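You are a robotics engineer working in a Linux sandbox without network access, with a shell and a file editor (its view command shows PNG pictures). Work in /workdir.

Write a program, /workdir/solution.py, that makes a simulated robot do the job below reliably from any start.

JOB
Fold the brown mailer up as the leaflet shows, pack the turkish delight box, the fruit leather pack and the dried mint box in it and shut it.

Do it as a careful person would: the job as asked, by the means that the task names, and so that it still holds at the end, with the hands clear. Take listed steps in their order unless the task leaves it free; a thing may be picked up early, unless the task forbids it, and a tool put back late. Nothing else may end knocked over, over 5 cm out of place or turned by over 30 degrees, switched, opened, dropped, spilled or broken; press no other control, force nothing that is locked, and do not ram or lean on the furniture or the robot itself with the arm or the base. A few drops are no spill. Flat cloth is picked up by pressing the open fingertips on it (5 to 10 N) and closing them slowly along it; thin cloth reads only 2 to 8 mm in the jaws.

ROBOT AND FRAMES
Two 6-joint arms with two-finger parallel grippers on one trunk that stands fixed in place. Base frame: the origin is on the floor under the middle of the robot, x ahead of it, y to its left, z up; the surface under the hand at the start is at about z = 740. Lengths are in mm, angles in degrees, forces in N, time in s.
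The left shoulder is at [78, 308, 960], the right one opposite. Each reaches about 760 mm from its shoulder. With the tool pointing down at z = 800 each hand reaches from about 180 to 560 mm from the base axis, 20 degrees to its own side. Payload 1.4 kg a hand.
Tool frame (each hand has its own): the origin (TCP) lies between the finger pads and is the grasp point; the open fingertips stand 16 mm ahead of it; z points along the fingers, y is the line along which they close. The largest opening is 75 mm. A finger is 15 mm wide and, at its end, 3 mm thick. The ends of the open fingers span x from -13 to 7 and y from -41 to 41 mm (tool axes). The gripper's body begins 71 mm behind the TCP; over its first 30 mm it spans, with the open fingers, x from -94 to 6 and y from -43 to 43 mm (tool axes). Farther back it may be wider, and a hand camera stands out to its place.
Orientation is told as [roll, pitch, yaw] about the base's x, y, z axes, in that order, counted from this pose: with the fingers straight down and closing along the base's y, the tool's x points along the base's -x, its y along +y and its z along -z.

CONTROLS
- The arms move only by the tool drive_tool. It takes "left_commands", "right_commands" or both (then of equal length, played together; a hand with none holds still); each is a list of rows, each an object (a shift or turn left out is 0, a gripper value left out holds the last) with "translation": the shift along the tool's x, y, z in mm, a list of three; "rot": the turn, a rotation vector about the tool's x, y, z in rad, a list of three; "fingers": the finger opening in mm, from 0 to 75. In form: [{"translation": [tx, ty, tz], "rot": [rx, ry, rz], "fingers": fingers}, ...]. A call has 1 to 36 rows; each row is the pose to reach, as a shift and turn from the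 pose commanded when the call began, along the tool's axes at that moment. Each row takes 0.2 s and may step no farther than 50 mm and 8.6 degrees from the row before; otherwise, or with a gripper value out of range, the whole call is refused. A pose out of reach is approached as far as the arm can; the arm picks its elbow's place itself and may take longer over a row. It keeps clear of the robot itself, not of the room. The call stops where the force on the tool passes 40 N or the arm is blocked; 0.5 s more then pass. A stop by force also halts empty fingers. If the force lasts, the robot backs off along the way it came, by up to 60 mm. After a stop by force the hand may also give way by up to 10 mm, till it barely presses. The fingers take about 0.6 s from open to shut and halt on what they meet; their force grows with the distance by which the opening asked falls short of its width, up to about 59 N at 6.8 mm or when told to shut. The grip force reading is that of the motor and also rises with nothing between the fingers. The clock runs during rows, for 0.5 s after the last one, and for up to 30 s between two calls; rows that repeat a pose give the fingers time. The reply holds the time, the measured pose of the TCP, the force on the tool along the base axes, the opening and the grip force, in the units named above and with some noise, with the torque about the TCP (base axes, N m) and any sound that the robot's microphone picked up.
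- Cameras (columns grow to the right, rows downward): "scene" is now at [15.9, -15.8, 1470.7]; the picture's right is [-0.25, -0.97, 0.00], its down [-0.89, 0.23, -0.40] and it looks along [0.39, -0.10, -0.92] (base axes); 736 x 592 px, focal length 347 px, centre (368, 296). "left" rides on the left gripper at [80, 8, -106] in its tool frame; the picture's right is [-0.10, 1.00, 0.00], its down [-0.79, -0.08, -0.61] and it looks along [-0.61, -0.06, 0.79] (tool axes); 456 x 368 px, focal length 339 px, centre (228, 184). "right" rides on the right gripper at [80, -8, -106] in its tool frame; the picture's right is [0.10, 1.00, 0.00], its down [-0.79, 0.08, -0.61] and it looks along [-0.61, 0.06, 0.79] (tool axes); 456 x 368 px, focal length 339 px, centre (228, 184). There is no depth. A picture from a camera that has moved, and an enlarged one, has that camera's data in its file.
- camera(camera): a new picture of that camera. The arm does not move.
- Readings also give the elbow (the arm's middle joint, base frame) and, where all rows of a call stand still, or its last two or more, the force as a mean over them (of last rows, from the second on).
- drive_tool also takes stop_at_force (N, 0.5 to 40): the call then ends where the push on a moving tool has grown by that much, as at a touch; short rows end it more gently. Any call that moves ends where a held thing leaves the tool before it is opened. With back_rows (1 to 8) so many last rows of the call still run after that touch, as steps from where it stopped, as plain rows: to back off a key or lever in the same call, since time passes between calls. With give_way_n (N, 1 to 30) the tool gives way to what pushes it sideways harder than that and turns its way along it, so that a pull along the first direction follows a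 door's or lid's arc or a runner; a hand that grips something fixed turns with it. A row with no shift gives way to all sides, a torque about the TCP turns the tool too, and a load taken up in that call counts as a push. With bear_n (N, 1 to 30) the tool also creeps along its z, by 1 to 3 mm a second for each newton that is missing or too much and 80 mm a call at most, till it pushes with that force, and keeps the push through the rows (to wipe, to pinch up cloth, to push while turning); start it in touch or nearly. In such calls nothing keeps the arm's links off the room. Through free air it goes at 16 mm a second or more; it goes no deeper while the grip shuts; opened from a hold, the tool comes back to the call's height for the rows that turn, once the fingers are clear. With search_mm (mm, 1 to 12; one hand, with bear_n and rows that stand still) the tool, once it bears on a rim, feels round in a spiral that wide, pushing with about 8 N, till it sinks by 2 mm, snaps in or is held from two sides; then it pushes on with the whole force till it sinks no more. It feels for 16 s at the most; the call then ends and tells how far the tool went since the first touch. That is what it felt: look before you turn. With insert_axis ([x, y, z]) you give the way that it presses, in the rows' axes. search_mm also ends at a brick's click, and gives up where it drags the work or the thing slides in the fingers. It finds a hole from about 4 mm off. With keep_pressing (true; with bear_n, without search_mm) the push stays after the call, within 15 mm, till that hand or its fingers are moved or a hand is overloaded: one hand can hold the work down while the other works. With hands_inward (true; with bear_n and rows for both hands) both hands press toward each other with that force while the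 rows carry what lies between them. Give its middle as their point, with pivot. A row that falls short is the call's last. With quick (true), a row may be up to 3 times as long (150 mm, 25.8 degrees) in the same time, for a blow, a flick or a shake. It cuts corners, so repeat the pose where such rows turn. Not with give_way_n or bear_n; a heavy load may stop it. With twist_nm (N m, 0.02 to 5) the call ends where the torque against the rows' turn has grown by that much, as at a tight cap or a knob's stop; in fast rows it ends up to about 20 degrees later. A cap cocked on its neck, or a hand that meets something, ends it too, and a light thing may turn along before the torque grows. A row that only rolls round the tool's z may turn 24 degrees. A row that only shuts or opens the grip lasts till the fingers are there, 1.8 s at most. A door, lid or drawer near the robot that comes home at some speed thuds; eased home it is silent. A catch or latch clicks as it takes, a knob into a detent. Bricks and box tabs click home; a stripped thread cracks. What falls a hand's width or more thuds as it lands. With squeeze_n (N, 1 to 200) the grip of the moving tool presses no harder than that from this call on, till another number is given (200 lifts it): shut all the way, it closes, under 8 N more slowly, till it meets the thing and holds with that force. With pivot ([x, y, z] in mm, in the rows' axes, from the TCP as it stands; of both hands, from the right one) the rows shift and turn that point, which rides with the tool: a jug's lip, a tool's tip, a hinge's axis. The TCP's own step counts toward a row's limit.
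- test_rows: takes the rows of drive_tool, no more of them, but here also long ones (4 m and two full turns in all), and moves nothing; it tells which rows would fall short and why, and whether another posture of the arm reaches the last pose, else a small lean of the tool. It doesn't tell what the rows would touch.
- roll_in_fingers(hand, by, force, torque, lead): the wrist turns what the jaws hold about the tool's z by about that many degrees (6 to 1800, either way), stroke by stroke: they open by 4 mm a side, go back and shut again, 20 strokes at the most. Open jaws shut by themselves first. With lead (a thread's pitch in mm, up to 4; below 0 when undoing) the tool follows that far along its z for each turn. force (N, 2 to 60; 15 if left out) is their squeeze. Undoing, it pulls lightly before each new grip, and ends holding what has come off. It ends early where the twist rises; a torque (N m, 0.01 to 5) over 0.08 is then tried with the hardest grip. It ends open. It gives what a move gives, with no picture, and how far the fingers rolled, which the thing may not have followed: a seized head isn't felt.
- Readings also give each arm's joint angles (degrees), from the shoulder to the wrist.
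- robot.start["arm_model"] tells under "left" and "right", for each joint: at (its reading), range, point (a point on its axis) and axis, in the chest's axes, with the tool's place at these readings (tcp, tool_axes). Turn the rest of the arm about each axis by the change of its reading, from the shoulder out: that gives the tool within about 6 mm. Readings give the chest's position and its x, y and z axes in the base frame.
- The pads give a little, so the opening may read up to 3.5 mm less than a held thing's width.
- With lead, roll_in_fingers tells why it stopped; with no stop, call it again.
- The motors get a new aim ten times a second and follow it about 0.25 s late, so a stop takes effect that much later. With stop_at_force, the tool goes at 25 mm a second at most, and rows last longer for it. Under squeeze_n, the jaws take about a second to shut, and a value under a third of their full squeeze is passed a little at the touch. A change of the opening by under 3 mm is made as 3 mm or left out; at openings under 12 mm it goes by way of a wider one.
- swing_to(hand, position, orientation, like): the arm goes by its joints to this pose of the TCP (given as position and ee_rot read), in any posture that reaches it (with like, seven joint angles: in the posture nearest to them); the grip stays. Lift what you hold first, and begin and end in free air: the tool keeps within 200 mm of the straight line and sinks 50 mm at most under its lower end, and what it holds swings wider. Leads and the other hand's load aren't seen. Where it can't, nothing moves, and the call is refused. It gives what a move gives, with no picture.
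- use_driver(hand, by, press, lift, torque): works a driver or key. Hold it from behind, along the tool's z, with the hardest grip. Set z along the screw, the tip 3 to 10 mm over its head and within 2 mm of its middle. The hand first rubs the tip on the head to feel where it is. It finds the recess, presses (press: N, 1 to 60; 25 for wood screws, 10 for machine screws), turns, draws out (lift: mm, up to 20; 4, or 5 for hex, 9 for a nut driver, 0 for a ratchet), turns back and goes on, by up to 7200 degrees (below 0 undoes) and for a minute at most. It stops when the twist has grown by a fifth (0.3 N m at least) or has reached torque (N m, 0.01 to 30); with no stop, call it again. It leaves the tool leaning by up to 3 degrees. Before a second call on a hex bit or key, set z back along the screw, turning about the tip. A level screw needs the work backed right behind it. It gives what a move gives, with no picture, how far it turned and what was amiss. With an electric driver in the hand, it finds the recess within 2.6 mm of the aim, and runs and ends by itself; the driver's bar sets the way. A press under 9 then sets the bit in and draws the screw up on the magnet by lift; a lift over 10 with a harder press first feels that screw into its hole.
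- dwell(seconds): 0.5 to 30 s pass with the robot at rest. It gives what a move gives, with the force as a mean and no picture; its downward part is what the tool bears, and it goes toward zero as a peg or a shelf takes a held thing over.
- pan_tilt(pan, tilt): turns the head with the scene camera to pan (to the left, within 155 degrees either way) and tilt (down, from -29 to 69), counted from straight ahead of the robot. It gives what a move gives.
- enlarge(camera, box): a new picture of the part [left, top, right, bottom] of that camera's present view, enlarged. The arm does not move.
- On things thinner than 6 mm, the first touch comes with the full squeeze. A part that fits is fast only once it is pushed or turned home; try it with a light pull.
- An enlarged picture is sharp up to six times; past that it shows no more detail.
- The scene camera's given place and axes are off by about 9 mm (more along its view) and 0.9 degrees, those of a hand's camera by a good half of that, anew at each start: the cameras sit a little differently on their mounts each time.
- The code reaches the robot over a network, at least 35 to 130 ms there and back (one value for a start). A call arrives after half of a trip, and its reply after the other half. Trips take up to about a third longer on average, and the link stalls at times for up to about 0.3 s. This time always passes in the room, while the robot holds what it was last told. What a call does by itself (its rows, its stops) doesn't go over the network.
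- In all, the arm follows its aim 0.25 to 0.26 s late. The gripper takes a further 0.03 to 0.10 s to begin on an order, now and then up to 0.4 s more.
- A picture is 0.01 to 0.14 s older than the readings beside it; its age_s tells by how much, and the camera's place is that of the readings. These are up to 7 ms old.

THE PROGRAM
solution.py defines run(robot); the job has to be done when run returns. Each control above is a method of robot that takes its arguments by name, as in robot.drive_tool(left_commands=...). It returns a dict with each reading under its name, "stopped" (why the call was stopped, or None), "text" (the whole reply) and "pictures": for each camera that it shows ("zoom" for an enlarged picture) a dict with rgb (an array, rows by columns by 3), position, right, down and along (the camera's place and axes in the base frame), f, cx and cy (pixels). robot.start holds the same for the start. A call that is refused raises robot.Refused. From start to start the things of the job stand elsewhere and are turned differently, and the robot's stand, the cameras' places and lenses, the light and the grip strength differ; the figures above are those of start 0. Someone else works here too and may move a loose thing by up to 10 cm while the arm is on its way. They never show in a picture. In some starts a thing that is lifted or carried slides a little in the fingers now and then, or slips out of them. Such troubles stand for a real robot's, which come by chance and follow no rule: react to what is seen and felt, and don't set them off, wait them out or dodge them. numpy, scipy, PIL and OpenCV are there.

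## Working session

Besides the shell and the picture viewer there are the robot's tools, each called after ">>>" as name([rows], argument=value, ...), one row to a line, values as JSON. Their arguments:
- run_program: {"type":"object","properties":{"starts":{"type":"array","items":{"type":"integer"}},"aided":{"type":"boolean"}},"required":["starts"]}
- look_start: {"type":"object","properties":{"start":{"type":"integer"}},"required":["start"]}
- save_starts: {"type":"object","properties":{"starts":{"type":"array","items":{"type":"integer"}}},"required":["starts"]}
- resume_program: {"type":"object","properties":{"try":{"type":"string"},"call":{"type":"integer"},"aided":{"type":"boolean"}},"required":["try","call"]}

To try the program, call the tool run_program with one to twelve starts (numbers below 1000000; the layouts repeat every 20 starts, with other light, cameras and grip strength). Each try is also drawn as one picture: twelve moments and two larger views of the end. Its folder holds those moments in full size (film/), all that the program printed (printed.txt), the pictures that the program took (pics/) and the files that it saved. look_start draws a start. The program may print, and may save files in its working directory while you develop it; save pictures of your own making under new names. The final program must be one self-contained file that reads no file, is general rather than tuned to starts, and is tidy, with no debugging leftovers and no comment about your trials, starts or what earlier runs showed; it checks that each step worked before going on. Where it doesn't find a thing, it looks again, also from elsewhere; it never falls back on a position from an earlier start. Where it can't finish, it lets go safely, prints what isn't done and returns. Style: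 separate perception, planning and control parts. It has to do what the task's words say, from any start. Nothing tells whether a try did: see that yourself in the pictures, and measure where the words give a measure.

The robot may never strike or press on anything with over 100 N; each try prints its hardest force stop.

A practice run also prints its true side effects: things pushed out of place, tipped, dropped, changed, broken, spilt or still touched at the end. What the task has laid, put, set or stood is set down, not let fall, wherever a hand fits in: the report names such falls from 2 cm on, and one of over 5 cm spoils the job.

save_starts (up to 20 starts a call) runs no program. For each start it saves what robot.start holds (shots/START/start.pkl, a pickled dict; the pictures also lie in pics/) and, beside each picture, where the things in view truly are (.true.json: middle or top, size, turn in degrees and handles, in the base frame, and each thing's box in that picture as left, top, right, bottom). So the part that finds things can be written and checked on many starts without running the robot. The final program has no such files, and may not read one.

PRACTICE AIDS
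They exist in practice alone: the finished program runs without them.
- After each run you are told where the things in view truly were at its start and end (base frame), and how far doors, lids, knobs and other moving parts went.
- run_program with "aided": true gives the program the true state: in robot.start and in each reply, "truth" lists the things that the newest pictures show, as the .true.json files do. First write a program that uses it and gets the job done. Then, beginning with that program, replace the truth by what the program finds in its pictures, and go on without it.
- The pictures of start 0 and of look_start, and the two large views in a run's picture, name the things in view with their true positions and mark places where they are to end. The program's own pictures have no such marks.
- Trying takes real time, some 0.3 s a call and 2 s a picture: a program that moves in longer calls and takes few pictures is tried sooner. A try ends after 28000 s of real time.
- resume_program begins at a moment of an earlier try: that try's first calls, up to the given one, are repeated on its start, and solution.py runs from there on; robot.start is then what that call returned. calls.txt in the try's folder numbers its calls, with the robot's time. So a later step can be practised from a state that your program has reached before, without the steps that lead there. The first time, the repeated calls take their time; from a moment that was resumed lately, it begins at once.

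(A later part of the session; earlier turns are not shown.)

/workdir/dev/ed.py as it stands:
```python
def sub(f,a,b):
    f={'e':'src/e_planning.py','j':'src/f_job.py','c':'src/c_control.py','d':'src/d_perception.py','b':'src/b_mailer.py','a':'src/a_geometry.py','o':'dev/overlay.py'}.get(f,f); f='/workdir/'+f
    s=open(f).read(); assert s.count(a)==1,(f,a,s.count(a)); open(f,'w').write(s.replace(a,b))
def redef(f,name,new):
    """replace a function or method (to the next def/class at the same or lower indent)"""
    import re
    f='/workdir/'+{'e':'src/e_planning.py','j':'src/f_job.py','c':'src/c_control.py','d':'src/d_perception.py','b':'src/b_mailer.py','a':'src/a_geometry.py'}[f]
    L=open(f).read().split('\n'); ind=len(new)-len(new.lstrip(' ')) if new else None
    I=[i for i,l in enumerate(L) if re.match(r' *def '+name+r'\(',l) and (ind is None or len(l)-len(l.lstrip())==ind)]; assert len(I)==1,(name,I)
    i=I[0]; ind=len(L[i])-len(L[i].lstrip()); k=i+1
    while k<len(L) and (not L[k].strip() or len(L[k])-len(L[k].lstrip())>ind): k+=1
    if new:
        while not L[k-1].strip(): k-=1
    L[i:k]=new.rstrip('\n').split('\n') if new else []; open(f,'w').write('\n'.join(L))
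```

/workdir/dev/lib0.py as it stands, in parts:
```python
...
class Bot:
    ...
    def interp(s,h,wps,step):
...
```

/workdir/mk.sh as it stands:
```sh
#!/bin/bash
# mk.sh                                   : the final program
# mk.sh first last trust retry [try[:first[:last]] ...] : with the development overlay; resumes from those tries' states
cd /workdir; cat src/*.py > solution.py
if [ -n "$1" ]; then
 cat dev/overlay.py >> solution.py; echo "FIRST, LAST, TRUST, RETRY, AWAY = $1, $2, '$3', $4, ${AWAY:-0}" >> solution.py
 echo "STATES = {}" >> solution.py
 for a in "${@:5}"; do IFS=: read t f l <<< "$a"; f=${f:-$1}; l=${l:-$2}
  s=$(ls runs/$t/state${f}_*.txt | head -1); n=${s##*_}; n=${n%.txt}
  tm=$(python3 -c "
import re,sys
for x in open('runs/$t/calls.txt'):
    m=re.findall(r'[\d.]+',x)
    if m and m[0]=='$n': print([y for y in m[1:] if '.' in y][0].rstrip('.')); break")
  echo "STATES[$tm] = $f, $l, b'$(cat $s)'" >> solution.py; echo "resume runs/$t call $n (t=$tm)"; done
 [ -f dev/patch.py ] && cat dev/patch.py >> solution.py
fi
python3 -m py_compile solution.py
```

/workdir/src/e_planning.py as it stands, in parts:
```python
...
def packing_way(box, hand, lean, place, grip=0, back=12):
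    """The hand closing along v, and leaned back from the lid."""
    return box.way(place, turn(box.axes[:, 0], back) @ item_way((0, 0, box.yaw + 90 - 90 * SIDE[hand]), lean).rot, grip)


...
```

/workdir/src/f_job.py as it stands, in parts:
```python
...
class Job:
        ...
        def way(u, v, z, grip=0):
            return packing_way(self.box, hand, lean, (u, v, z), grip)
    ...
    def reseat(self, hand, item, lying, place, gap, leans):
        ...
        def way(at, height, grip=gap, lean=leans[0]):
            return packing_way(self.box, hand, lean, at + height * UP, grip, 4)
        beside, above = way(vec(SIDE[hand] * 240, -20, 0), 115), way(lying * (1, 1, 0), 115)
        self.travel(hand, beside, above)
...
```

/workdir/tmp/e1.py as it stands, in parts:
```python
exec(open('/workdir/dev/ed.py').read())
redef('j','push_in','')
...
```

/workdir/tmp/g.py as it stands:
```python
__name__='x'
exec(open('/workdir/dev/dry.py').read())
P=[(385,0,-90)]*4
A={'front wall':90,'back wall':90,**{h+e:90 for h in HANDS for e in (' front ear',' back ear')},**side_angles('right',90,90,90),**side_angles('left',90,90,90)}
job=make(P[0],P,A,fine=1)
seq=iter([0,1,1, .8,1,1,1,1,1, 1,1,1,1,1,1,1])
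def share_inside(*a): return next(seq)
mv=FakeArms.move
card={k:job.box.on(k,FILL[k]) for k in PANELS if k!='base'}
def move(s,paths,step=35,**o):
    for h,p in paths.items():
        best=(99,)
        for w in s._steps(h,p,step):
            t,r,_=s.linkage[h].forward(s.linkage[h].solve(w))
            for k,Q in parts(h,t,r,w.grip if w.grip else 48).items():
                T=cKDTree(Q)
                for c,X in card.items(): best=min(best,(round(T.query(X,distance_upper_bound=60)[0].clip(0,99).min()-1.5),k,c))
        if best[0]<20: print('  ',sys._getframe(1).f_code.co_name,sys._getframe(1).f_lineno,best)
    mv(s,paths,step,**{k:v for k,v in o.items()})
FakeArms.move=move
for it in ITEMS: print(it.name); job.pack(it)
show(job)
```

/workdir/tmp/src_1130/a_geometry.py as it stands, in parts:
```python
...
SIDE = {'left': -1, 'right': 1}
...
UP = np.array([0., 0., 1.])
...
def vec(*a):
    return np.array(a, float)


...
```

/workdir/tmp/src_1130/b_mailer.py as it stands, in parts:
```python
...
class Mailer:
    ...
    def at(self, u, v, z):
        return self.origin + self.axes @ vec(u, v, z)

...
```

```bash
cd /workdir && python3 tmp/g.py 2>&1 | tail -50; sed -n 60,106p src/b_mailer.py; cat dev/shape.py; grep -n "PACKING_LEANS" src/*.py | head -3; grep -n "^ITEMS" -A5 src/d_perception.py
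```

```text
turkish delight box
   travel 61 (12, 'fing', 'tuck flap')
   set_down 274 (7, 'fing', 'front wall')
   set_down 276 (0, 'fing', 'front wall')
   set_down 279 (0, 'fing', 'front wall')
   set_down 280 (0, 'fing', 'front wall')
   lay_in 360 (14, 'fing', 'front wall')
fruit leather pack
   travel 61 (-1, 'fing', 'left lid wing')
   reseat 368 (-1, 'fing', 'lid')
   reseat 369 (0, 'fing', 'lid')
   set_down 274 (-1, 'fing', 'lid')
   set_down 276 (-1, 'fing', 'lid')
   set_down 279 (-1, 'fing', 'lid')
   set_down 280 (-1, 'fing', 'lid')
   reseat 375 (-1, 'fing', 'lid')
dried mint box
   travel 61 (-1, 'fing', 'left lid wing')
   reseat 368 (-1, 'fing', 'tuck flap')
   reseat 369 (-1, 'fing', 'lid')
   set_down 274 (-1, 'fing', 'lid')
   set_down 276 (-1, 'fing', 'lid')
   set_down 279 (-1, 'fing', 'lid')
   set_down 280 (-1, 'fing', 'lid')
   reseat 375 (-1, 'fing', 'tuck flap')

    def bent(self, angles):
        return Mailer(*self.pose, {**self.angles, **angles}, self.origin[2] - TABLE)

    def put(self, pose, lift=0.):
        return Mailer(*pose, self.angles, lift)

    def towards(self, other, count):
        """States that lead evenly from this one to another."""
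        return [Mailer(*(self.pose + t * (other.pose - self.pose)),
                       {name: self.angle(name) + t * (other.angle(name) - self.angle(name)) for name in PANELS})
                for t in np.arange(1, count + 1) / count]

    def distance(self, other):
        """How far the corners of the base lie from those of another state."""
        return np.linalg.norm(self.origin - other.origin) + 110 * np.radians(abs(wrapped(self.yaw - other.yaw)))

    def place(self, name):
        """Rotation and shift that take a flat panel, with z counted from its middle layer, to its present place."""
        if name not in self._places:
            panel = PANELS[name]
            rot, shift = self.place(panel.parent)
            fold = turn(cross(panel.out, UP), self.angle(name))
            self._places[name] = rot @ fold, shift + rot @ (panel.hinge - fold @ panel.hinge)
        return self._places[name]

    def on(self, name, points):
        rot, shift = self.place(name)
        return np.asarray(points, float) @ rot.T + shift

    def at(self, u, v, z):
        return self.origin + self.axes @ vec(u, v, z)

    def local(self, points):
        return (np.asarray(points) - self.origin) @ self.axes

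    def tool(self, along, camera_side):
        return self.axes @ tool_axes(along, camera_side)

    def ride(self, way, other):
        """The way of a hand that goes along with the mailer to the place of another state."""
        rot = other.axes @ self.axes.T
        return way._replace(tip=other.at(*self.local(way.tip)), rot=rot @ way.rot)

    def way(self, place, rot=None, grip=None, force=(0, 0, 0), point=(0, 0, 0)):
        return Way(self.at(*place), rot, grip, self.axes @ vec(*force), point)

exec(open('/workdir/dev/c_control.py').read())
from scipy.spatial import cKDTree
def _box(x0,x1,y0,y1,z0,z1,d=8):
    g=[np.linspace(a,b,max(2,int((b-a)/d)+1)) for a,b in ((x0,x1),(y0,y1),(z0,z1))]
    P=np.stack(np.meshgrid(*g,indexing='ij'),-1).reshape(-1,3)
    k=(P[:,0]==x0)|(P[:,0]==x1)|(P[:,1]==y0)|(P[:,1]==y1)|(P[:,2]==z0)|(P[:,2]==z1)
    return P[k]
def _cyl(a,b,r,d=9):
    L=np.linalg.norm(b-a); e=(b-a)/L; p=unit(np.cross(e,[.3,.5,.81])); q=np.cross(e,p); out=[]
    for t in np.linspace(0,L,int(L/d)+2):
        for rr in ((r,r*.6,r*.2) if t in (0,L) else (r,)):
            an=np.linspace(0,2*np.pi,max(3,int(2*np.pi*rr/d)),endpoint=False)
            out.append(a+t*e+rr*(np.outer(np.cos(an),p)+np.outer(np.sin(an),q)))
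    return np.vstack(out)
def fingers(grip=0):
    out=[]
    for z in np.r_[np.arange(16,-20,-3),np.arange(-20,-72,-6)]:
        d=16-z; x0=np.interp(d,[0,10,30,87],[-5,-11,-28,-84]); th=np.interp(d,[0,40,87],[3,13,38])
        for x in np.linspace(x0,6,max(3,int((6-x0)/5))):
            for s in (-1,1):
                out+=[(x,s*(grip/2+th),z)]+([(x,s*grip/2,z)] if grip else [])
        for y in np.linspace(0,th,max(2,int(th/5)+1))[:-1]:
            for s in (-1,1): out+=[(x0,s*(grip/2+y),z),(6,s*(grip/2+y),z)]
    return np.array(out)
PLATE=_box(-94,6,-43,43,-92,-71); CYL=_cyl(vec(-44,0,-92),vec(-44,0,-195),29)
def parts(hand,tip,rot,grip=0):
    s=SIDE[hand]; q=inverse(hand,tip,rot); tcp=tip-rot@TIP; T=lambda P: tcp+P@rot.T
    out,across=vec(cos(s*q[0]),sin(s*q[0]),0),vec(-sin(s*q[0]),cos(s*q[0]),0)
    link=lambda d: sin(d)*out+cos(d)*UP
    elbow=shoulder(hand)+20*out+UPPER_ARM*link(q[1]); pitch=elbow+FOREARM*link(q[1]+q[2]-ELBOW_BEND); last=link(q[1]+q[2]+q[3]); wrist=pitch+WRIST_LINK*last; x0=np.cross(across,last)
    cy=-8*s
    return {'fing':T(fingers(grip)),'plate':T(PLATE),'cyl':T(CYL),'cam':T(np.vstack([_box(72,98,cy-13,cy+13,-128,-102),_cyl(vec(-15,cy,-130),vec(80,cy,-118),6)])),
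      'j5':_cyl(wrist-25*x0,wrist-80*x0,31),'j4':_cyl(pitch-35*across,pitch+35*across,33),'fore':_cyl(pitch,elbow,32,14)}
def gap(a,b):
    best=(1e9,)
    for n,P in a.items():
        t=cKDTree(P)
        for m,Q in b.items():
            d=t.query(Q,distance_upper_bound=min(best[0],200))[0].min()
            if d<best[0]: best=(d,n,m)
    return best
src/e_planning.py:13:PACKING_LEANS = range(-28, 9, 4)
src/e_planning.py:276:                and item_grasp(linkage, table, pose, PACKING_LEANS)):
src/f_job.py:352:        with self.holding(hand, item, PACKING_LEANS, self.box) as lean:
6:ITEMS = (Item('turkish delight box', vec(100, 52, 22), vec(.28, -.26)),
7-         Item('fruit leather pack', vec(85, 48, 18), vec(.38, .58)),
8-         Item('dried mint box', vec(70, 45, 18), vec(-.35, .15)))
9-CELL = 4.
10-GRID = np.stack(np.meshgrid(np.arange(60, 900, CELL), np.arange(-660, 660, CELL), indexing='ij'), -1)
11-FINGER_END = vec(4.8, 0, -.3)                           # what a hand camera sees of the fingers, from the tip
```

```bash
cd /workdir && cat src/c_control.py
```

```text
# =================================================================== control

UPPER_ARM, FOREARM, WRIST_LINK, ELBOW_BEND = 264., 252.2, 74., 13.76
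TIP = vec(0, 0, 16)                                    # from the TCP, in tool axes
WRIST = vec(-44.1, 0, -182.3)                          # from the tip, as are the next two
PALM = vec(6, 0, -87)
HULL = np.array([(x, y, z) for x, z in ((-94, -87), (-94, -110), (6, -87)) for y in (-43, 43)]
                + [(98, 0, -118), (-75, 0, -210), (-10, 0, -210), (0, 0, 0)], float)
POINTING_DOWN = np.diag([-1., 1., -1.])
JOINT_RANGE = np.array([[-148, 173], [-88, 118], [24, 175], [-88, 88], [2, 178], [-118, 118]], float)
JOINT_STIFFNESS = vec(80, 80, 80, 11, 11, 11)          # N m / rad
JOINT_FRICTION = vec(.3, .65, .45, .4, .4, .1)         # degrees by which a motor trails its command
JOINT_PLAY = vec(.16, 0, 0, .06, .03, 0)               # degrees by which a link trails its motor
LARGEST_TRIM = 1.6                                     # degrees that a joint may rest off its command in free air
LONGEST_LEAD = 80                                      # mm that the command may run ahead of the tool


class Linkage:
    """The geometry of one arm. Its errors are those of the six joints' zeros and of the shoulder's place."""

    def __init__(self, hand, errors=np.zeros(9)):
        self.hand, self.zero = hand, errors[:6]
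        self.shoulder = vec(60, -300 * SIDE[hand], 960) + errors[6:9]

    def inverse(self, tip, rot):
        """The motor angles for a pose, or None out of reach."""
        s, z = SIDE[self.hand], rot[:, 2]
        wrist = tip + rot @ WRIST - self.shoulder
        swing = np.degrees(np.arctan2(wrist[1], wrist[0]))
        out, across = vec(cos(swing), sin(swing), 0), vec(-sin(swing), cos(swing), 0)
        link = unit(z - (z @ across) * across)
        joint = wrist - WRIST_LINK * link
        r, h = joint @ out - 20, joint[2]
        d = np.hypot(r, h)
        if not UPPER_ARM - FOREARM < d < UPPER_ARM + FOREARM:
            return None
        lift = 90 - np.degrees(np.arctan2(h, r) + np.arccos((UPPER_ARM ** 2 + d * d - FOREARM ** 2) / (2 * UPPER_ARM * d)))
        elbow = 180 + ELBOW_BEND - np.degrees(np.arccos((UPPER_ARM ** 2 + FOREARM ** 2 - d * d) / (2 * UPPER_ARM * FOREARM)))
        pitch = 180 - np.degrees(np.arctan2(link @ out, -link[2])) - lift - elbow
        yaw = 90 - s * np.degrees(np.arctan2(z @ across, z @ link))
        x = cross(across, link)
        roll = s * np.degrees(np.arctan2(rot[:, 0] @ cross(z, x), rot[:, 0] @ x))
        return vec(s * swing, lift, elbow, pitch, yaw, roll) - self.zero

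    def forward(self, angles, point=(0, 0, 0)):
        """The tip, the tool's orientation, and the Jacobian (m / rad) of a point of the tool."""
        s, q = SIDE[self.hand], angles + self.zero
        out, across = vec(cos(s * q[0]), sin(s * q[0]), 0), vec(-sin(s * q[0]), cos(s * q[0]), 0)

        def link(deg):
            return sin(deg) * out + cos(deg) * UP
        lift = self.shoulder + 20 * out
        elbow = lift + UPPER_ARM * link(q[1])
        pitch = elbow + FOREARM * link(q[1] + q[2] - ELBOW_BEND)
        last = link(q[1] + q[2] + q[3])
        wrist = pitch + WRIST_LINK * last
        z = cos(s * (90 - q[4])) * last + sin(s * (90 - q[4])) * across
        unrolled = cross(across, last)
        x = cos(s * q[5]) * unrolled + sin(s * q[5]) * cross(z, unrolled)
        rot = np.column_stack([x, cross(z, x), z])
        tip = wrist - rot @ WRIST
        axes = (self.shoulder, s * UP), (lift, across), (elbow, across), (pitch, across), (wrist, s * unrolled), (wrist, s * z)
        return tip, rot, np.column_stack([cross(axis, tip + rot @ point - on) / 1000 for on, axis in axes])

    def margin(self, tip, rot):
        """How far the joints stay from their limits."""
        q = self.inverse(tip, rot)
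        return -90. if q is None else min((q - JOINT_RANGE[:, 0]).min(), (JOINT_RANGE[:, 1] - q).min())

    def solve(self, way):
        """The motor angles for a way, with the tool leaned outward or inward, or rolled, as little as is needed to get there."""
        for angle, axis in itertools.product(sorted(np.arange(-30, 60, .5), key=abs), (cross(way.tip - self.shoulder, UP), way.rot[:, 2])):
            rot = turn(axis, angle) @ way.rot
            if self.margin(way.tip, rot) >= 3:
                return self.inverse(way.tip, rot)
        raise Failure('%s is out of reach of the %s hand' % (np.round(way.tip), self.hand))


class Arms:
    """Moves the tips along paths, aiming off by what friction, sag and the wanted force bend the soft joints."""

    def __init__(self, robot):
        self.robot, self.reading, self.clicks = robot, robot.start, 0
        self.nominal = {hand: Linkage(hand) for hand in HANDS}
        self.linkage = dict(self.nominal)
        self.trim = {hand: np.zeros(6) for hand in HANDS}
        self.drift = {hand: np.zeros(6) for hand in HANDS}
        self.command = {hand: self.told_pose(hand) for hand in HANDS}
        self.goal = {hand: Way(*self.pose(hand), self.width(hand), np.zeros(3), np.zeros(3)) for hand in HANDS}

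    def told_pose(self, hand):
        rot = Rotation.from_euler('xyz', self.reading[hand + '_ee_rot'], degrees=True).as_matrix() @ POINTING_DOWN
        return np.array(self.reading[hand + '_position']) + rot @ TIP, rot

    def motors(self, hand):
        angles = self.nominal[hand].inverse(*self.told_pose(hand))
        return np.delete(self.reading[hand + '_joint angles'], 2) if angles is None else angles

    def joints(self, hand):
        return self.motors(hand) - JOINT_PLAY * self.drift[hand] / JOINT_FRICTION

    def pose(self, hand):
        return self.linkage[hand].forward(self.joints(hand))[:2]

    def width(self, hand):
        return float(np.clip(self.reading[hand + '_gripper_width'], 0, 75))

    def recalibrate(self, hand, errors):
        angles = self.linkage[hand].solve(self.goal[hand])
        self.linkage[hand] = Linkage(hand, errors)
        tip, rot, _ = self.linkage[hand].forward(angles)
        self.goal[hand] = self.goal[hand]._replace(tip=tip, rot=rot)

    def settle(self, hand):
        """In free air: from now on aim off by as much as the hand has come to rest off its goal."""
        def wanted():
            return self.trim[hand] + self.linkage[hand].solve(self.goal[hand]) - self.joints(hand)
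        if np.abs(wanted()).max() > LARGEST_TRIM:
            self._stay(hand)
            self.trim[hand] = np.zeros(6)
            self.move({hand: [self.goal[hand]]}, rest=2)
        self.trim[hand] = np.clip(wanted(), -LARGEST_TRIM, LARGEST_TRIM)

    def catch_up(self, *hands):
        """Lead hands that drag something on by as much as they trail their goals."""
        goals = {hand: self.goal[hand].tip for hand in hands}
        for _ in range(2):
            self.move({hand: [self.goal[hand]._replace(tip=self.goal[hand].tip + np.clip(goals[hand] - self.pose(hand)[0], -25, 25) * (1, 1, 0))]
                       for hand in hands}, step=8, rest=1, may_stop=True)

    def wait(self, seconds):
        self._take(self.robot.dwell(seconds=seconds))

    def swing(self, hand, *ways, start=None):
        """A path through these ways along which the joints turn evenly and the hand does not dip."""
        def lowest(tip, rot):
            return (tip + HULL @ rot.T)[:, 2].min()
        path, a, linkage = [], start or self.goal[hand], self.linkage[hand]
        for b in ways:
            q0, q1 = linkage.solve(a), linkage.solve(b)
            floor = min(lowest(a.tip, a.rot), lowest(b.tip, b.rot))
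            count = int(np.abs(q1 - q0).max() / 10) + 1
            for t in np.arange(1, count) / count:
                tip, rot, _ = linkage.forward(q0 + t * (q1 - q0))
                path.append(Way(tip + max(0, floor - lowest(tip, rot)) * UP, rot, b.grip))
            path.append(b)
            a = b
        return path

    def move(self, paths, step=35, rest=0, may_stop=False, resume=True, **options):
        """Play {hand: [Way, ...]} at up to step mm a row, then rest for so many rows.

        A path that comes too near the trunk or the other arm is shifted away from that. Being held up is a failure, unless it may stop.
        Where the grip is lost, the path is resumed, unless that is not wanted."""
        steps = {hand: self._steps(hand, path, step) for hand, path in paths.items()}
        count = max(len(s) for s in steps.values()) + rest
        steps = {hand: s + s[-1:] * (count - len(s)) for hand, s in steps.items()}
        for _ in range(6):
            steps, why = self._play(steps, options)
            if not steps:
                return
            if not (resume and 'left the tool' in why or not may_stop and 'out of reach' in why):
                break
            for hand, obstacle in re.findall(r"(left|right) hand[^)]*(robot's body|other arm)", why):
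                away = vec(0, -12 * SIDE[hand], 0) if obstacle == 'other arm' else vec(12, 0, 0)
                steps[hand] = [way._replace(tip=way.tip + away) for way in steps[hand]]
            options = {}
        for hand in HANDS:
            self.goal[hand] = Way(*self.pose(hand), self.goal[hand].grip, np.zeros(3), np.zeros(3))
        if not may_stop:
            raise Failure(why)

    def _steps(self, hand, path, step):
        steps, a = [], self.goal[hand]
        for b in path:
            b = Way(vec(*b.tip), a.rot if b.rot is None else b.rot, a.grip if b.grip is None else b.grip, vec(*b.force), vec(*b.point))
            twist = spin_of(a.rot.T @ b.rot)
            count = int(np.ceil(max(1, np.linalg.norm(b.tip - a.tip) / step, np.linalg.norm(b.force - a.force) / (1 + step / 6),
                                    np.linalg.norm(twist) / min(7, 2 + step / 3), abs(b.grip - a.grip) / 25)))
            for t in np.arange(1, count + 1) / count:
                steps.append(Way(a.tip + t * (b.tip - a.tip), a.rot @ spin(t * twist), a.grip + t * (b.grip - a.grip),
                                 a.force + t * (b.force - a.force), a.point + t * (b.point - a.point)))
            a = b
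        return steps

    def _aims(self, hand, steps):
        """For each row: the pose to command, the way that it serves, and the allowance for friction."""
        linkage = self.linkage[hand]
        aims, drift, before, (tip0, rot0) = [], self.drift[hand], linkage.solve(self.goal[hand]), self.command[hand]
        for way in steps:
            q = linkage.solve(way)
            drift = np.clip(drift + 3 * (q - before), -JOINT_FRICTION, JOINT_FRICTION)
            before = q
            jacobian = linkage.forward(q, way.point)[2]
            bend = jacobian.T @ way.force / JOINT_STIFFNESS
            bend = np.degrees(bend) * min(1, LONGEST_LEAD / (1000 * np.linalg.norm(jacobian @ bend) + 1e-6))
            q = q + drift * (1 + JOINT_PLAY / JOINT_FRICTION) + self.trim[hand] + bend
            tip, rot, _ = self.nominal[hand].forward(np.clip(q, JOINT_RANGE[:, 0] - [0, 0, 6, 0, 0, 0], JOINT_RANGE[:, 1]))
            twist = spin_of(rot0.T @ rot)
            count = int(np.ceil(max(1, np.linalg.norm(tip - tip0) / 46, np.linalg.norm(twist) / 8.3)))
            aims += [(tip0 + t * (tip - tip0), rot0 @ spin(t * twist), way, drift) for t in np.arange(1, count + 1) / count]
            tip0, rot0 = tip, rot
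        return aims

    def _play(self, steps, options):
        """Drive through the steps. After a stop, return those that are left, for both hands."""
        aims = {hand: self._aims(hand, s) for hand, s in steps.items()}
        count = max(len(a) for a in aims.values())
        aims = {hand: a + a[-1:] * (count - len(a)) for hand, a in aims.items()}
        for first in range(0, count, 36):
            rows = {}
            for hand, a in aims.items():
                tip0, rot0 = self.command[hand]
                rows[hand + '_commands'] = [
                    {'translation': (rot0.T @ (tip - rot @ TIP - tip0) + TIP).tolist(),
                     'rot': np.radians(spin_of(rot0.T @ rot)).tolist(), 'fingers': float(np.clip(way.grip, 0, 75))}
                    for tip, rot, way, _ in a[first:first + 36]]
            self._take(self.robot.drive_tool(**rows, **options))
            short = re.findall(r'((left|right) hand out of reach.*)', self.reading['text'])
            why = self.reading['stopped'] or ' '.join(line for line, _ in short)
            last = min([count - first, 36] + [int(row) for row in re.findall(r'row (\d+)', why)]) + first - 1
            for hand, a in aims.items():
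                tip, rot, self.goal[hand], self.drift[hand] = a[last]
                self.command[hand] = tip, rot
            for hand in HANDS if self.reading['stopped'] else [hand for _, hand in short]:
                self._stay(hand)
            if why:
                rest = slice(min(last + 1, count - 1), None)
                return {hand: [a[2] for a in aims[hand][rest]] if hand in aims else [self.goal[hand]] for hand in HANDS}, why
        return None, None

    def _stay(self, hand):
        """Make the measured pose the commanded one, when that is no longer known."""
        self.command[hand] = self.told_pose(hand)
        try:
            self._take(self.robot.swing_to(hand=hand, position=list(self.reading[hand + '_position']),
                                           orientation=list(self.reading[hand + '_ee_rot']), like=list(self.reading[hand + '_joint angles'])))
        except self.robot.Refused:
            pass

    def _take(self, reading):
        self.reading = reading
        self.clicks += ' '.join(re.findall('heard:.*', reading['text'])).count('click')
```

View /workdir/start0/pics/000_scene.png

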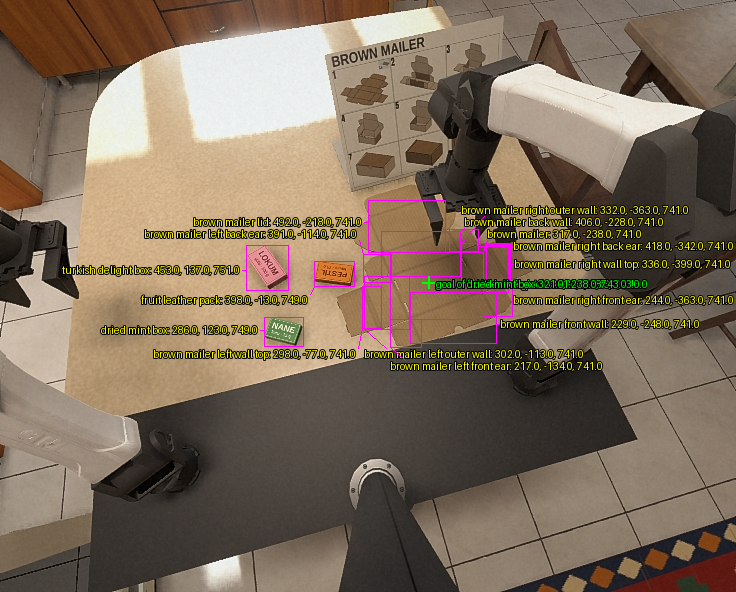

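```bash
cd /workdir && python3 - <<'E'
exec(open('dev/ed.py').read())
sub('j',"""            return packing_way(self.box, hand, lean, at + height * UP, grip, 4)
        beside, above = way(vec(SIDE[hand] * 240, -20, 0), 115), way(lying * (1, 1, 0), 115)""",
"""            return packing_way(self.box, hand, lean, at + height * UP, grip, np.interp(at[2] + height, (13, 35), (7, 15)))
        beside, above = way(vec(SIDE[hand] * 240, -20, 0), 115), way(vec(lying[0], -6, 0), 115)""")
E
python3 tmp/g.py 2>&1 | tail -30; cat dev/overlay.py | head -120
```

```text
turkish delight box
   travel 61 (12, 'fing', 'tuck flap')
   set_down 274 (7, 'fing', 'front wall')
   set_down 276 (0, 'fing', 'front wall')
   set_down 279 (0, 'fing', 'front wall')
   set_down 280 (0, 'fing', 'front wall')
   lay_in 360 (14, 'fing', 'front wall')
fruit leather pack
   travel 61 (1, 'fing', 'tuck flap')
   reseat 368 (1, 'fing', 'front wall')
   reseat 369 (11, 'fing', 'front wall')
   set_down 274 (9, 'fing', 'lid')
   set_down 276 (5, 'fing', 'front wall')
   set_down 279 (3, 'fing', 'front wall')
   set_down 280 (7, 'fing', 'front wall')
   reseat 375 (16, 'fing', 'lid')
dried mint box
   travel 61 (3, 'fing', 'tuck flap')
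   reseat 368 (6, 'fing', 'lid')
   reseat 369 (12, 'fing', 'lid')
   set_down 274 (12, 'fing', 'lid')
   set_down 276 (12, 'fing', 'lid')
   set_down 279 (10, 'fing', 'lid')
   set_down 280 (13, 'fing', 'lid')

# ---------------------------------------------------------------- development overlay
import pickle, zlib, base64, sys, time, traceback
np.set_printoptions(precision=1, suppress=True, linewidth=200)
_print = print
def print(*a, **k):
    with open('log.txt', 'a') as f: _print(*a, file=f)
    if not AWAY or str(a[0]).startswith(('FAILED', 'REACHED', 'Could', 'The ', 'Not')): _print(*a)
def _enc(o):
    if isinstance(o, View): return ('View', dict(place=o.place, axes=o.axes, f=o.f, centre=o.centre, light=np.zeros(o.light.shape, np.uint8)))
    if isinstance(o, Mailer): return ('Mailer', (*o.pose, o.angles, o.origin[2] - TABLE))
    if isinstance(o, Proxy): return ('robot', None)
    if isinstance(o, tuple) and hasattr(o, '_fields'): return ('nt', type(o).__name__, [_enc(x) for x in o])
    if isinstance(o, (Job, Arms, Eyes, Table, Linkage)): return ('obj', type(o).__name__, {k: _enc(v) for k, v in vars(o).items() if k != 'reading' and not (isinstance(o, Eyes) and k == 'arms')})
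    if isinstance(o, dict): return ('dict', {k: _enc(v) for k, v in o.items()})
    if isinstance(o, (list, tuple)): return (type(o).__name__, [_enc(x) for x in o])
    return ('raw', o)
def _dec(e, robot):
    k = e[0]
    if k == 'View': v = View.__new__(View); vars(v).update(e[1]); return v
    if k == 'Mailer': return Mailer(*e[1])
    if k == 'robot': return robot
    if k == 'nt':
        o = globals()[e[1]](*[_dec(x, robot) for x in e[2]])
        return [i for i in ITEMS if i.name == o.name][0] if e[1] == 'Item' else o
    if k == 'obj': c = globals()[e[1]]; o = c.__new__(c); vars(o).update({n: _dec(v, robot) for n, v in e[2].items()}); return o
    if k == 'dict': return {n: _dec(v, robot) for n, v in e[1].items()}
    if k in ('list', 'tuple'): return {'list': list, 'tuple': tuple}[k](_dec(x, robot) for x in e[1])
    return e[1]
class Proxy:
    def __init__(s, robot):
        s._r, s.start, s.Refused, s.n, s.T, s.new, s.pic, s.frame, s.time, s.npic = robot, robot.start, robot.Refused, 0, {}, {}, None, None, robot.start['time_s'], 0
        s.note(robot.start)
    def note(s, r):
        s.time = r.get('time_s', s.time)
        if r.get('pictures'):
            s.new = {t['name']: t for t in r.get('truth', [])}; s.T.update(s.new)
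    def __getattr__(s, name):
        def call(**k):
            s.n += 1; r = getattr(s._r, name)(**k); s.note(r)
            if name in ('camera', 'enlarge'): s.pic = list(r['pictures'].values())[0]
            if r.get('stopped'): print('   STOP', s.n, _where(), r['stopped'][:110])
            for h in re.findall('(?:left|right) hand out of reach.*', r.get('text', '')): print('   SHORT', s.n, _where(), h[:5], h[58:150])
            for h in re.findall('heard:.*', r.get('text', '')): print('   ', s.n, h[:60])
            return r
        return call
    def true_box(s):
        m = s.T['brown mailer']; p = vec(*m['centre'][:2], m['yaw'])
        if s.frame is not None:
            a, b = s.frame; d = b[2] - a[2]; p = vec(*(b[:2] + turn(UP, d)[:2, :2] @ (p[:2] - a[:2])), p[2] + d)
        return Mailer(*p, {n[13:]: t['now'] for n, t in s.T.items() if 'now' in t and n.startswith('brown mailer ')})
def _where():
    f, st = sys._getframe(1), []
    while f and f.f_code.co_name not in ('attempt', 'run'):
        if f.f_code.co_name not in ('call', '_play', 'move', '_mailer', 'look', '<dictcomp>', '<genexpr>', 'peek', 'approach', 'travel'): st.append(f'{f.f_code.co_name}:{f.f_lineno}')
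        f = f.f_back
    return '<'.join(st[:2])
def _short(n): return {'front wall': 'F', 'back wall': 'B', 'lid': 'lid', 'tuck flap': 'tuck'}.get(n) or ''.join(w[0] for w in n.split())
def _record(eyes, box, panels, tag):
    R = eyes.robot; p = R.pic; R.npic += 1
    pickle.dump(dict(pic={**p, 'rgb': cv2.imencode('.png', np.asarray(p['rgb'], np.uint8))[1]}, turn=eyes.head_turn, shift=eyes.head_shift, box=_enc(box), panels=panels, tag=tag,
                     truth=_enc(R.true_box()) if R.T else None, fresh=[n[13:] for n in R.new], tilt=R.T and R.T['brown mailer']['tilt'], goals=_enc({h: (*eyes.arms.pose(h), eyes.arms.width(h)) for h in HANDS}),
                     linkage=_enc(eyes.arms.linkage)), open(f'look{R.n:04d}.pkl', 'wb'))
def _complete(eyes, box, panels):
    R = eyes.robot
    if not R.T: return
    pic, new = R.pic, dict(R.new)
    for _ in range(2):
        stale = [n for n in panels if n != 'base' and 'brown mailer ' + n not in new]
        if not stale: break
        eyes.close_up(R.true_box().on(stale[0], PANELS[stale[0]].outline.mean(0)), 14); new.update(R.new)
    R.pic, R.new = pic, new
_mailer0, _level0 = Eyes.mailer, Eyes.level_head
def _mailer(self, box, panels, rivals=(), loose=False):
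    R = self.robot; t0 = time.process_time(); found = None
    if TRUST == 'truth' and R.T:
        self.close_up(box.at(0, 10, 90) if box.angle('back wall') > 45 else box.at(0, 70, 0), 250 if box.angle('back wall') > 45 else 300)
    else:
        try: found = _mailer0(self, box, panels, rivals, loose)
        except Failure:
            if not R.T or TRUST == 'vision': _record(self, box, panels, _where()); raise
    _complete(self, box, panels)
    _record(self, box, panels, _where())
    if not R.T:
        print(f'  [{R.n}]', _where(), found.pose, *[f'{_short(n)}={found.angle(n):.0f}' for n in panels]); return found
    T = R.true_box(); stale = [n for n in PANELS if 'brown mailer ' + n not in R.new]
    T = T.bent({n: (found or box).angle(n) for n in stale}); A = {n: T.angle(n) for n in panels}
    if 'lid' in A and 'back wall' not in A: A['lid'] += T.angle('back wall') - box.angle('back wall')
    true = box.put(T.pose).bent(A); note = ''
    if found is not None:
        e = found.pose - true.pose; ea = {n: found.angle(n) - true.angle(n) for n in panels}
        bad = found.distance(true) > 6 or any(abs(v) > 8 for v in ea.values())
        note = f"{'BAD' if bad else 'err'} {e} " + ' '.join(f'{_short(n)}{v:+.0f}' for n, v in ea.items())
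        if bad and TRUST == 'check': found = None
    elif TRUST != 'truth': note = 'UNSEEN'
    print(f'  [{R.n}]', _where(), T.pose, f"t{R.T['brown mailer']['tilt']}", *[f'{_short(n)}={T.angle(n):.0f}' + '?' * (n in stale) for n in PANELS if n in panels or abs(T.angle(n) - box.angle(n)) > 7], note)
    return found or true
def _level(self, box):
    R = self.robot; box = _level0(self, box)
    if R.T:
        m = R.T['brown mailer']; R.frame = vec(*m['centre'][:2], m['yaw']), box.pose; print('  head', self.head_turn, self.head_shift, 'frame', box.pose - R.frame[0], box.pose)
    return box
Eyes.mailer, Eyes.level_head = _mailer, _level
def peek(job, tag='', *panels, hand=None):
    R = job.eyes.robot; box = job.box
    job.eyes.close_up(box.at(0, 10, 70), 200); _complete(job.eyes, box, panels); T = R.true_box()
    print(f'   ({R.n})', tag, T.pose - box.pose, f"t{R.T['brown mailer']['tilt']}", *[f'{_short(n)}={T.angle(n):.0f}' + '?' * ('brown mailer ' + n not in R.new) for n in panels],
          *[f"{h[0]}{T.local(job.arms.pose(h)[0])} e{T.axes.T @ (job.arms.pose(h)[0] - job.arms.goal[h].tip)} w{job.arms.width(h):.1f} f{T.axes.T @ job.arms.reading[h + '_force']}" for h in ([hand] if hand else [])])
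def run(robot):
    global FIRST, LAST
    R = Proxy(robot)
    if STATES:
        FIRST, LAST, STATE = STATES[min(STATES, key=lambda t: abs(t - robot.start['time_s']))]
        e, R.n, R.frame, T = pickle.loads(zlib.decompress(base64.b64decode(STATE))); R.T = {**T, **R.T}
        job = _dec(e, R); job.eyes.arms = job.arms; job.arms.reading = robot.start; job.arms.clicks = 0; job.clicks_when_locked = {}; job.eyes.robot = R
    else: job = Job(R)
    steps = job.steps()
    try:
        for i in range(FIRST, LAST + 1):
            print(f'{i} {steps[i][0]} t={R.time:.0f}')
```

```bash
cd /workdir && sed -i 's/way(vec(lying\[0\], -6, 0), 115)/way(vec(lying[0], -12, 0), 115)/' src/f_job.py && python3 tmp/g.py 2>&1 | grep travel; AWAY=1 ./mk.sh 0 19 vision 1
```

```text
   travel 61 (12, 'fing', 'tuck flap')
   travel 61 (4, 'fing', 'tuck flap')
   travel 61 (7, 'fing', 'tuck flap')
```

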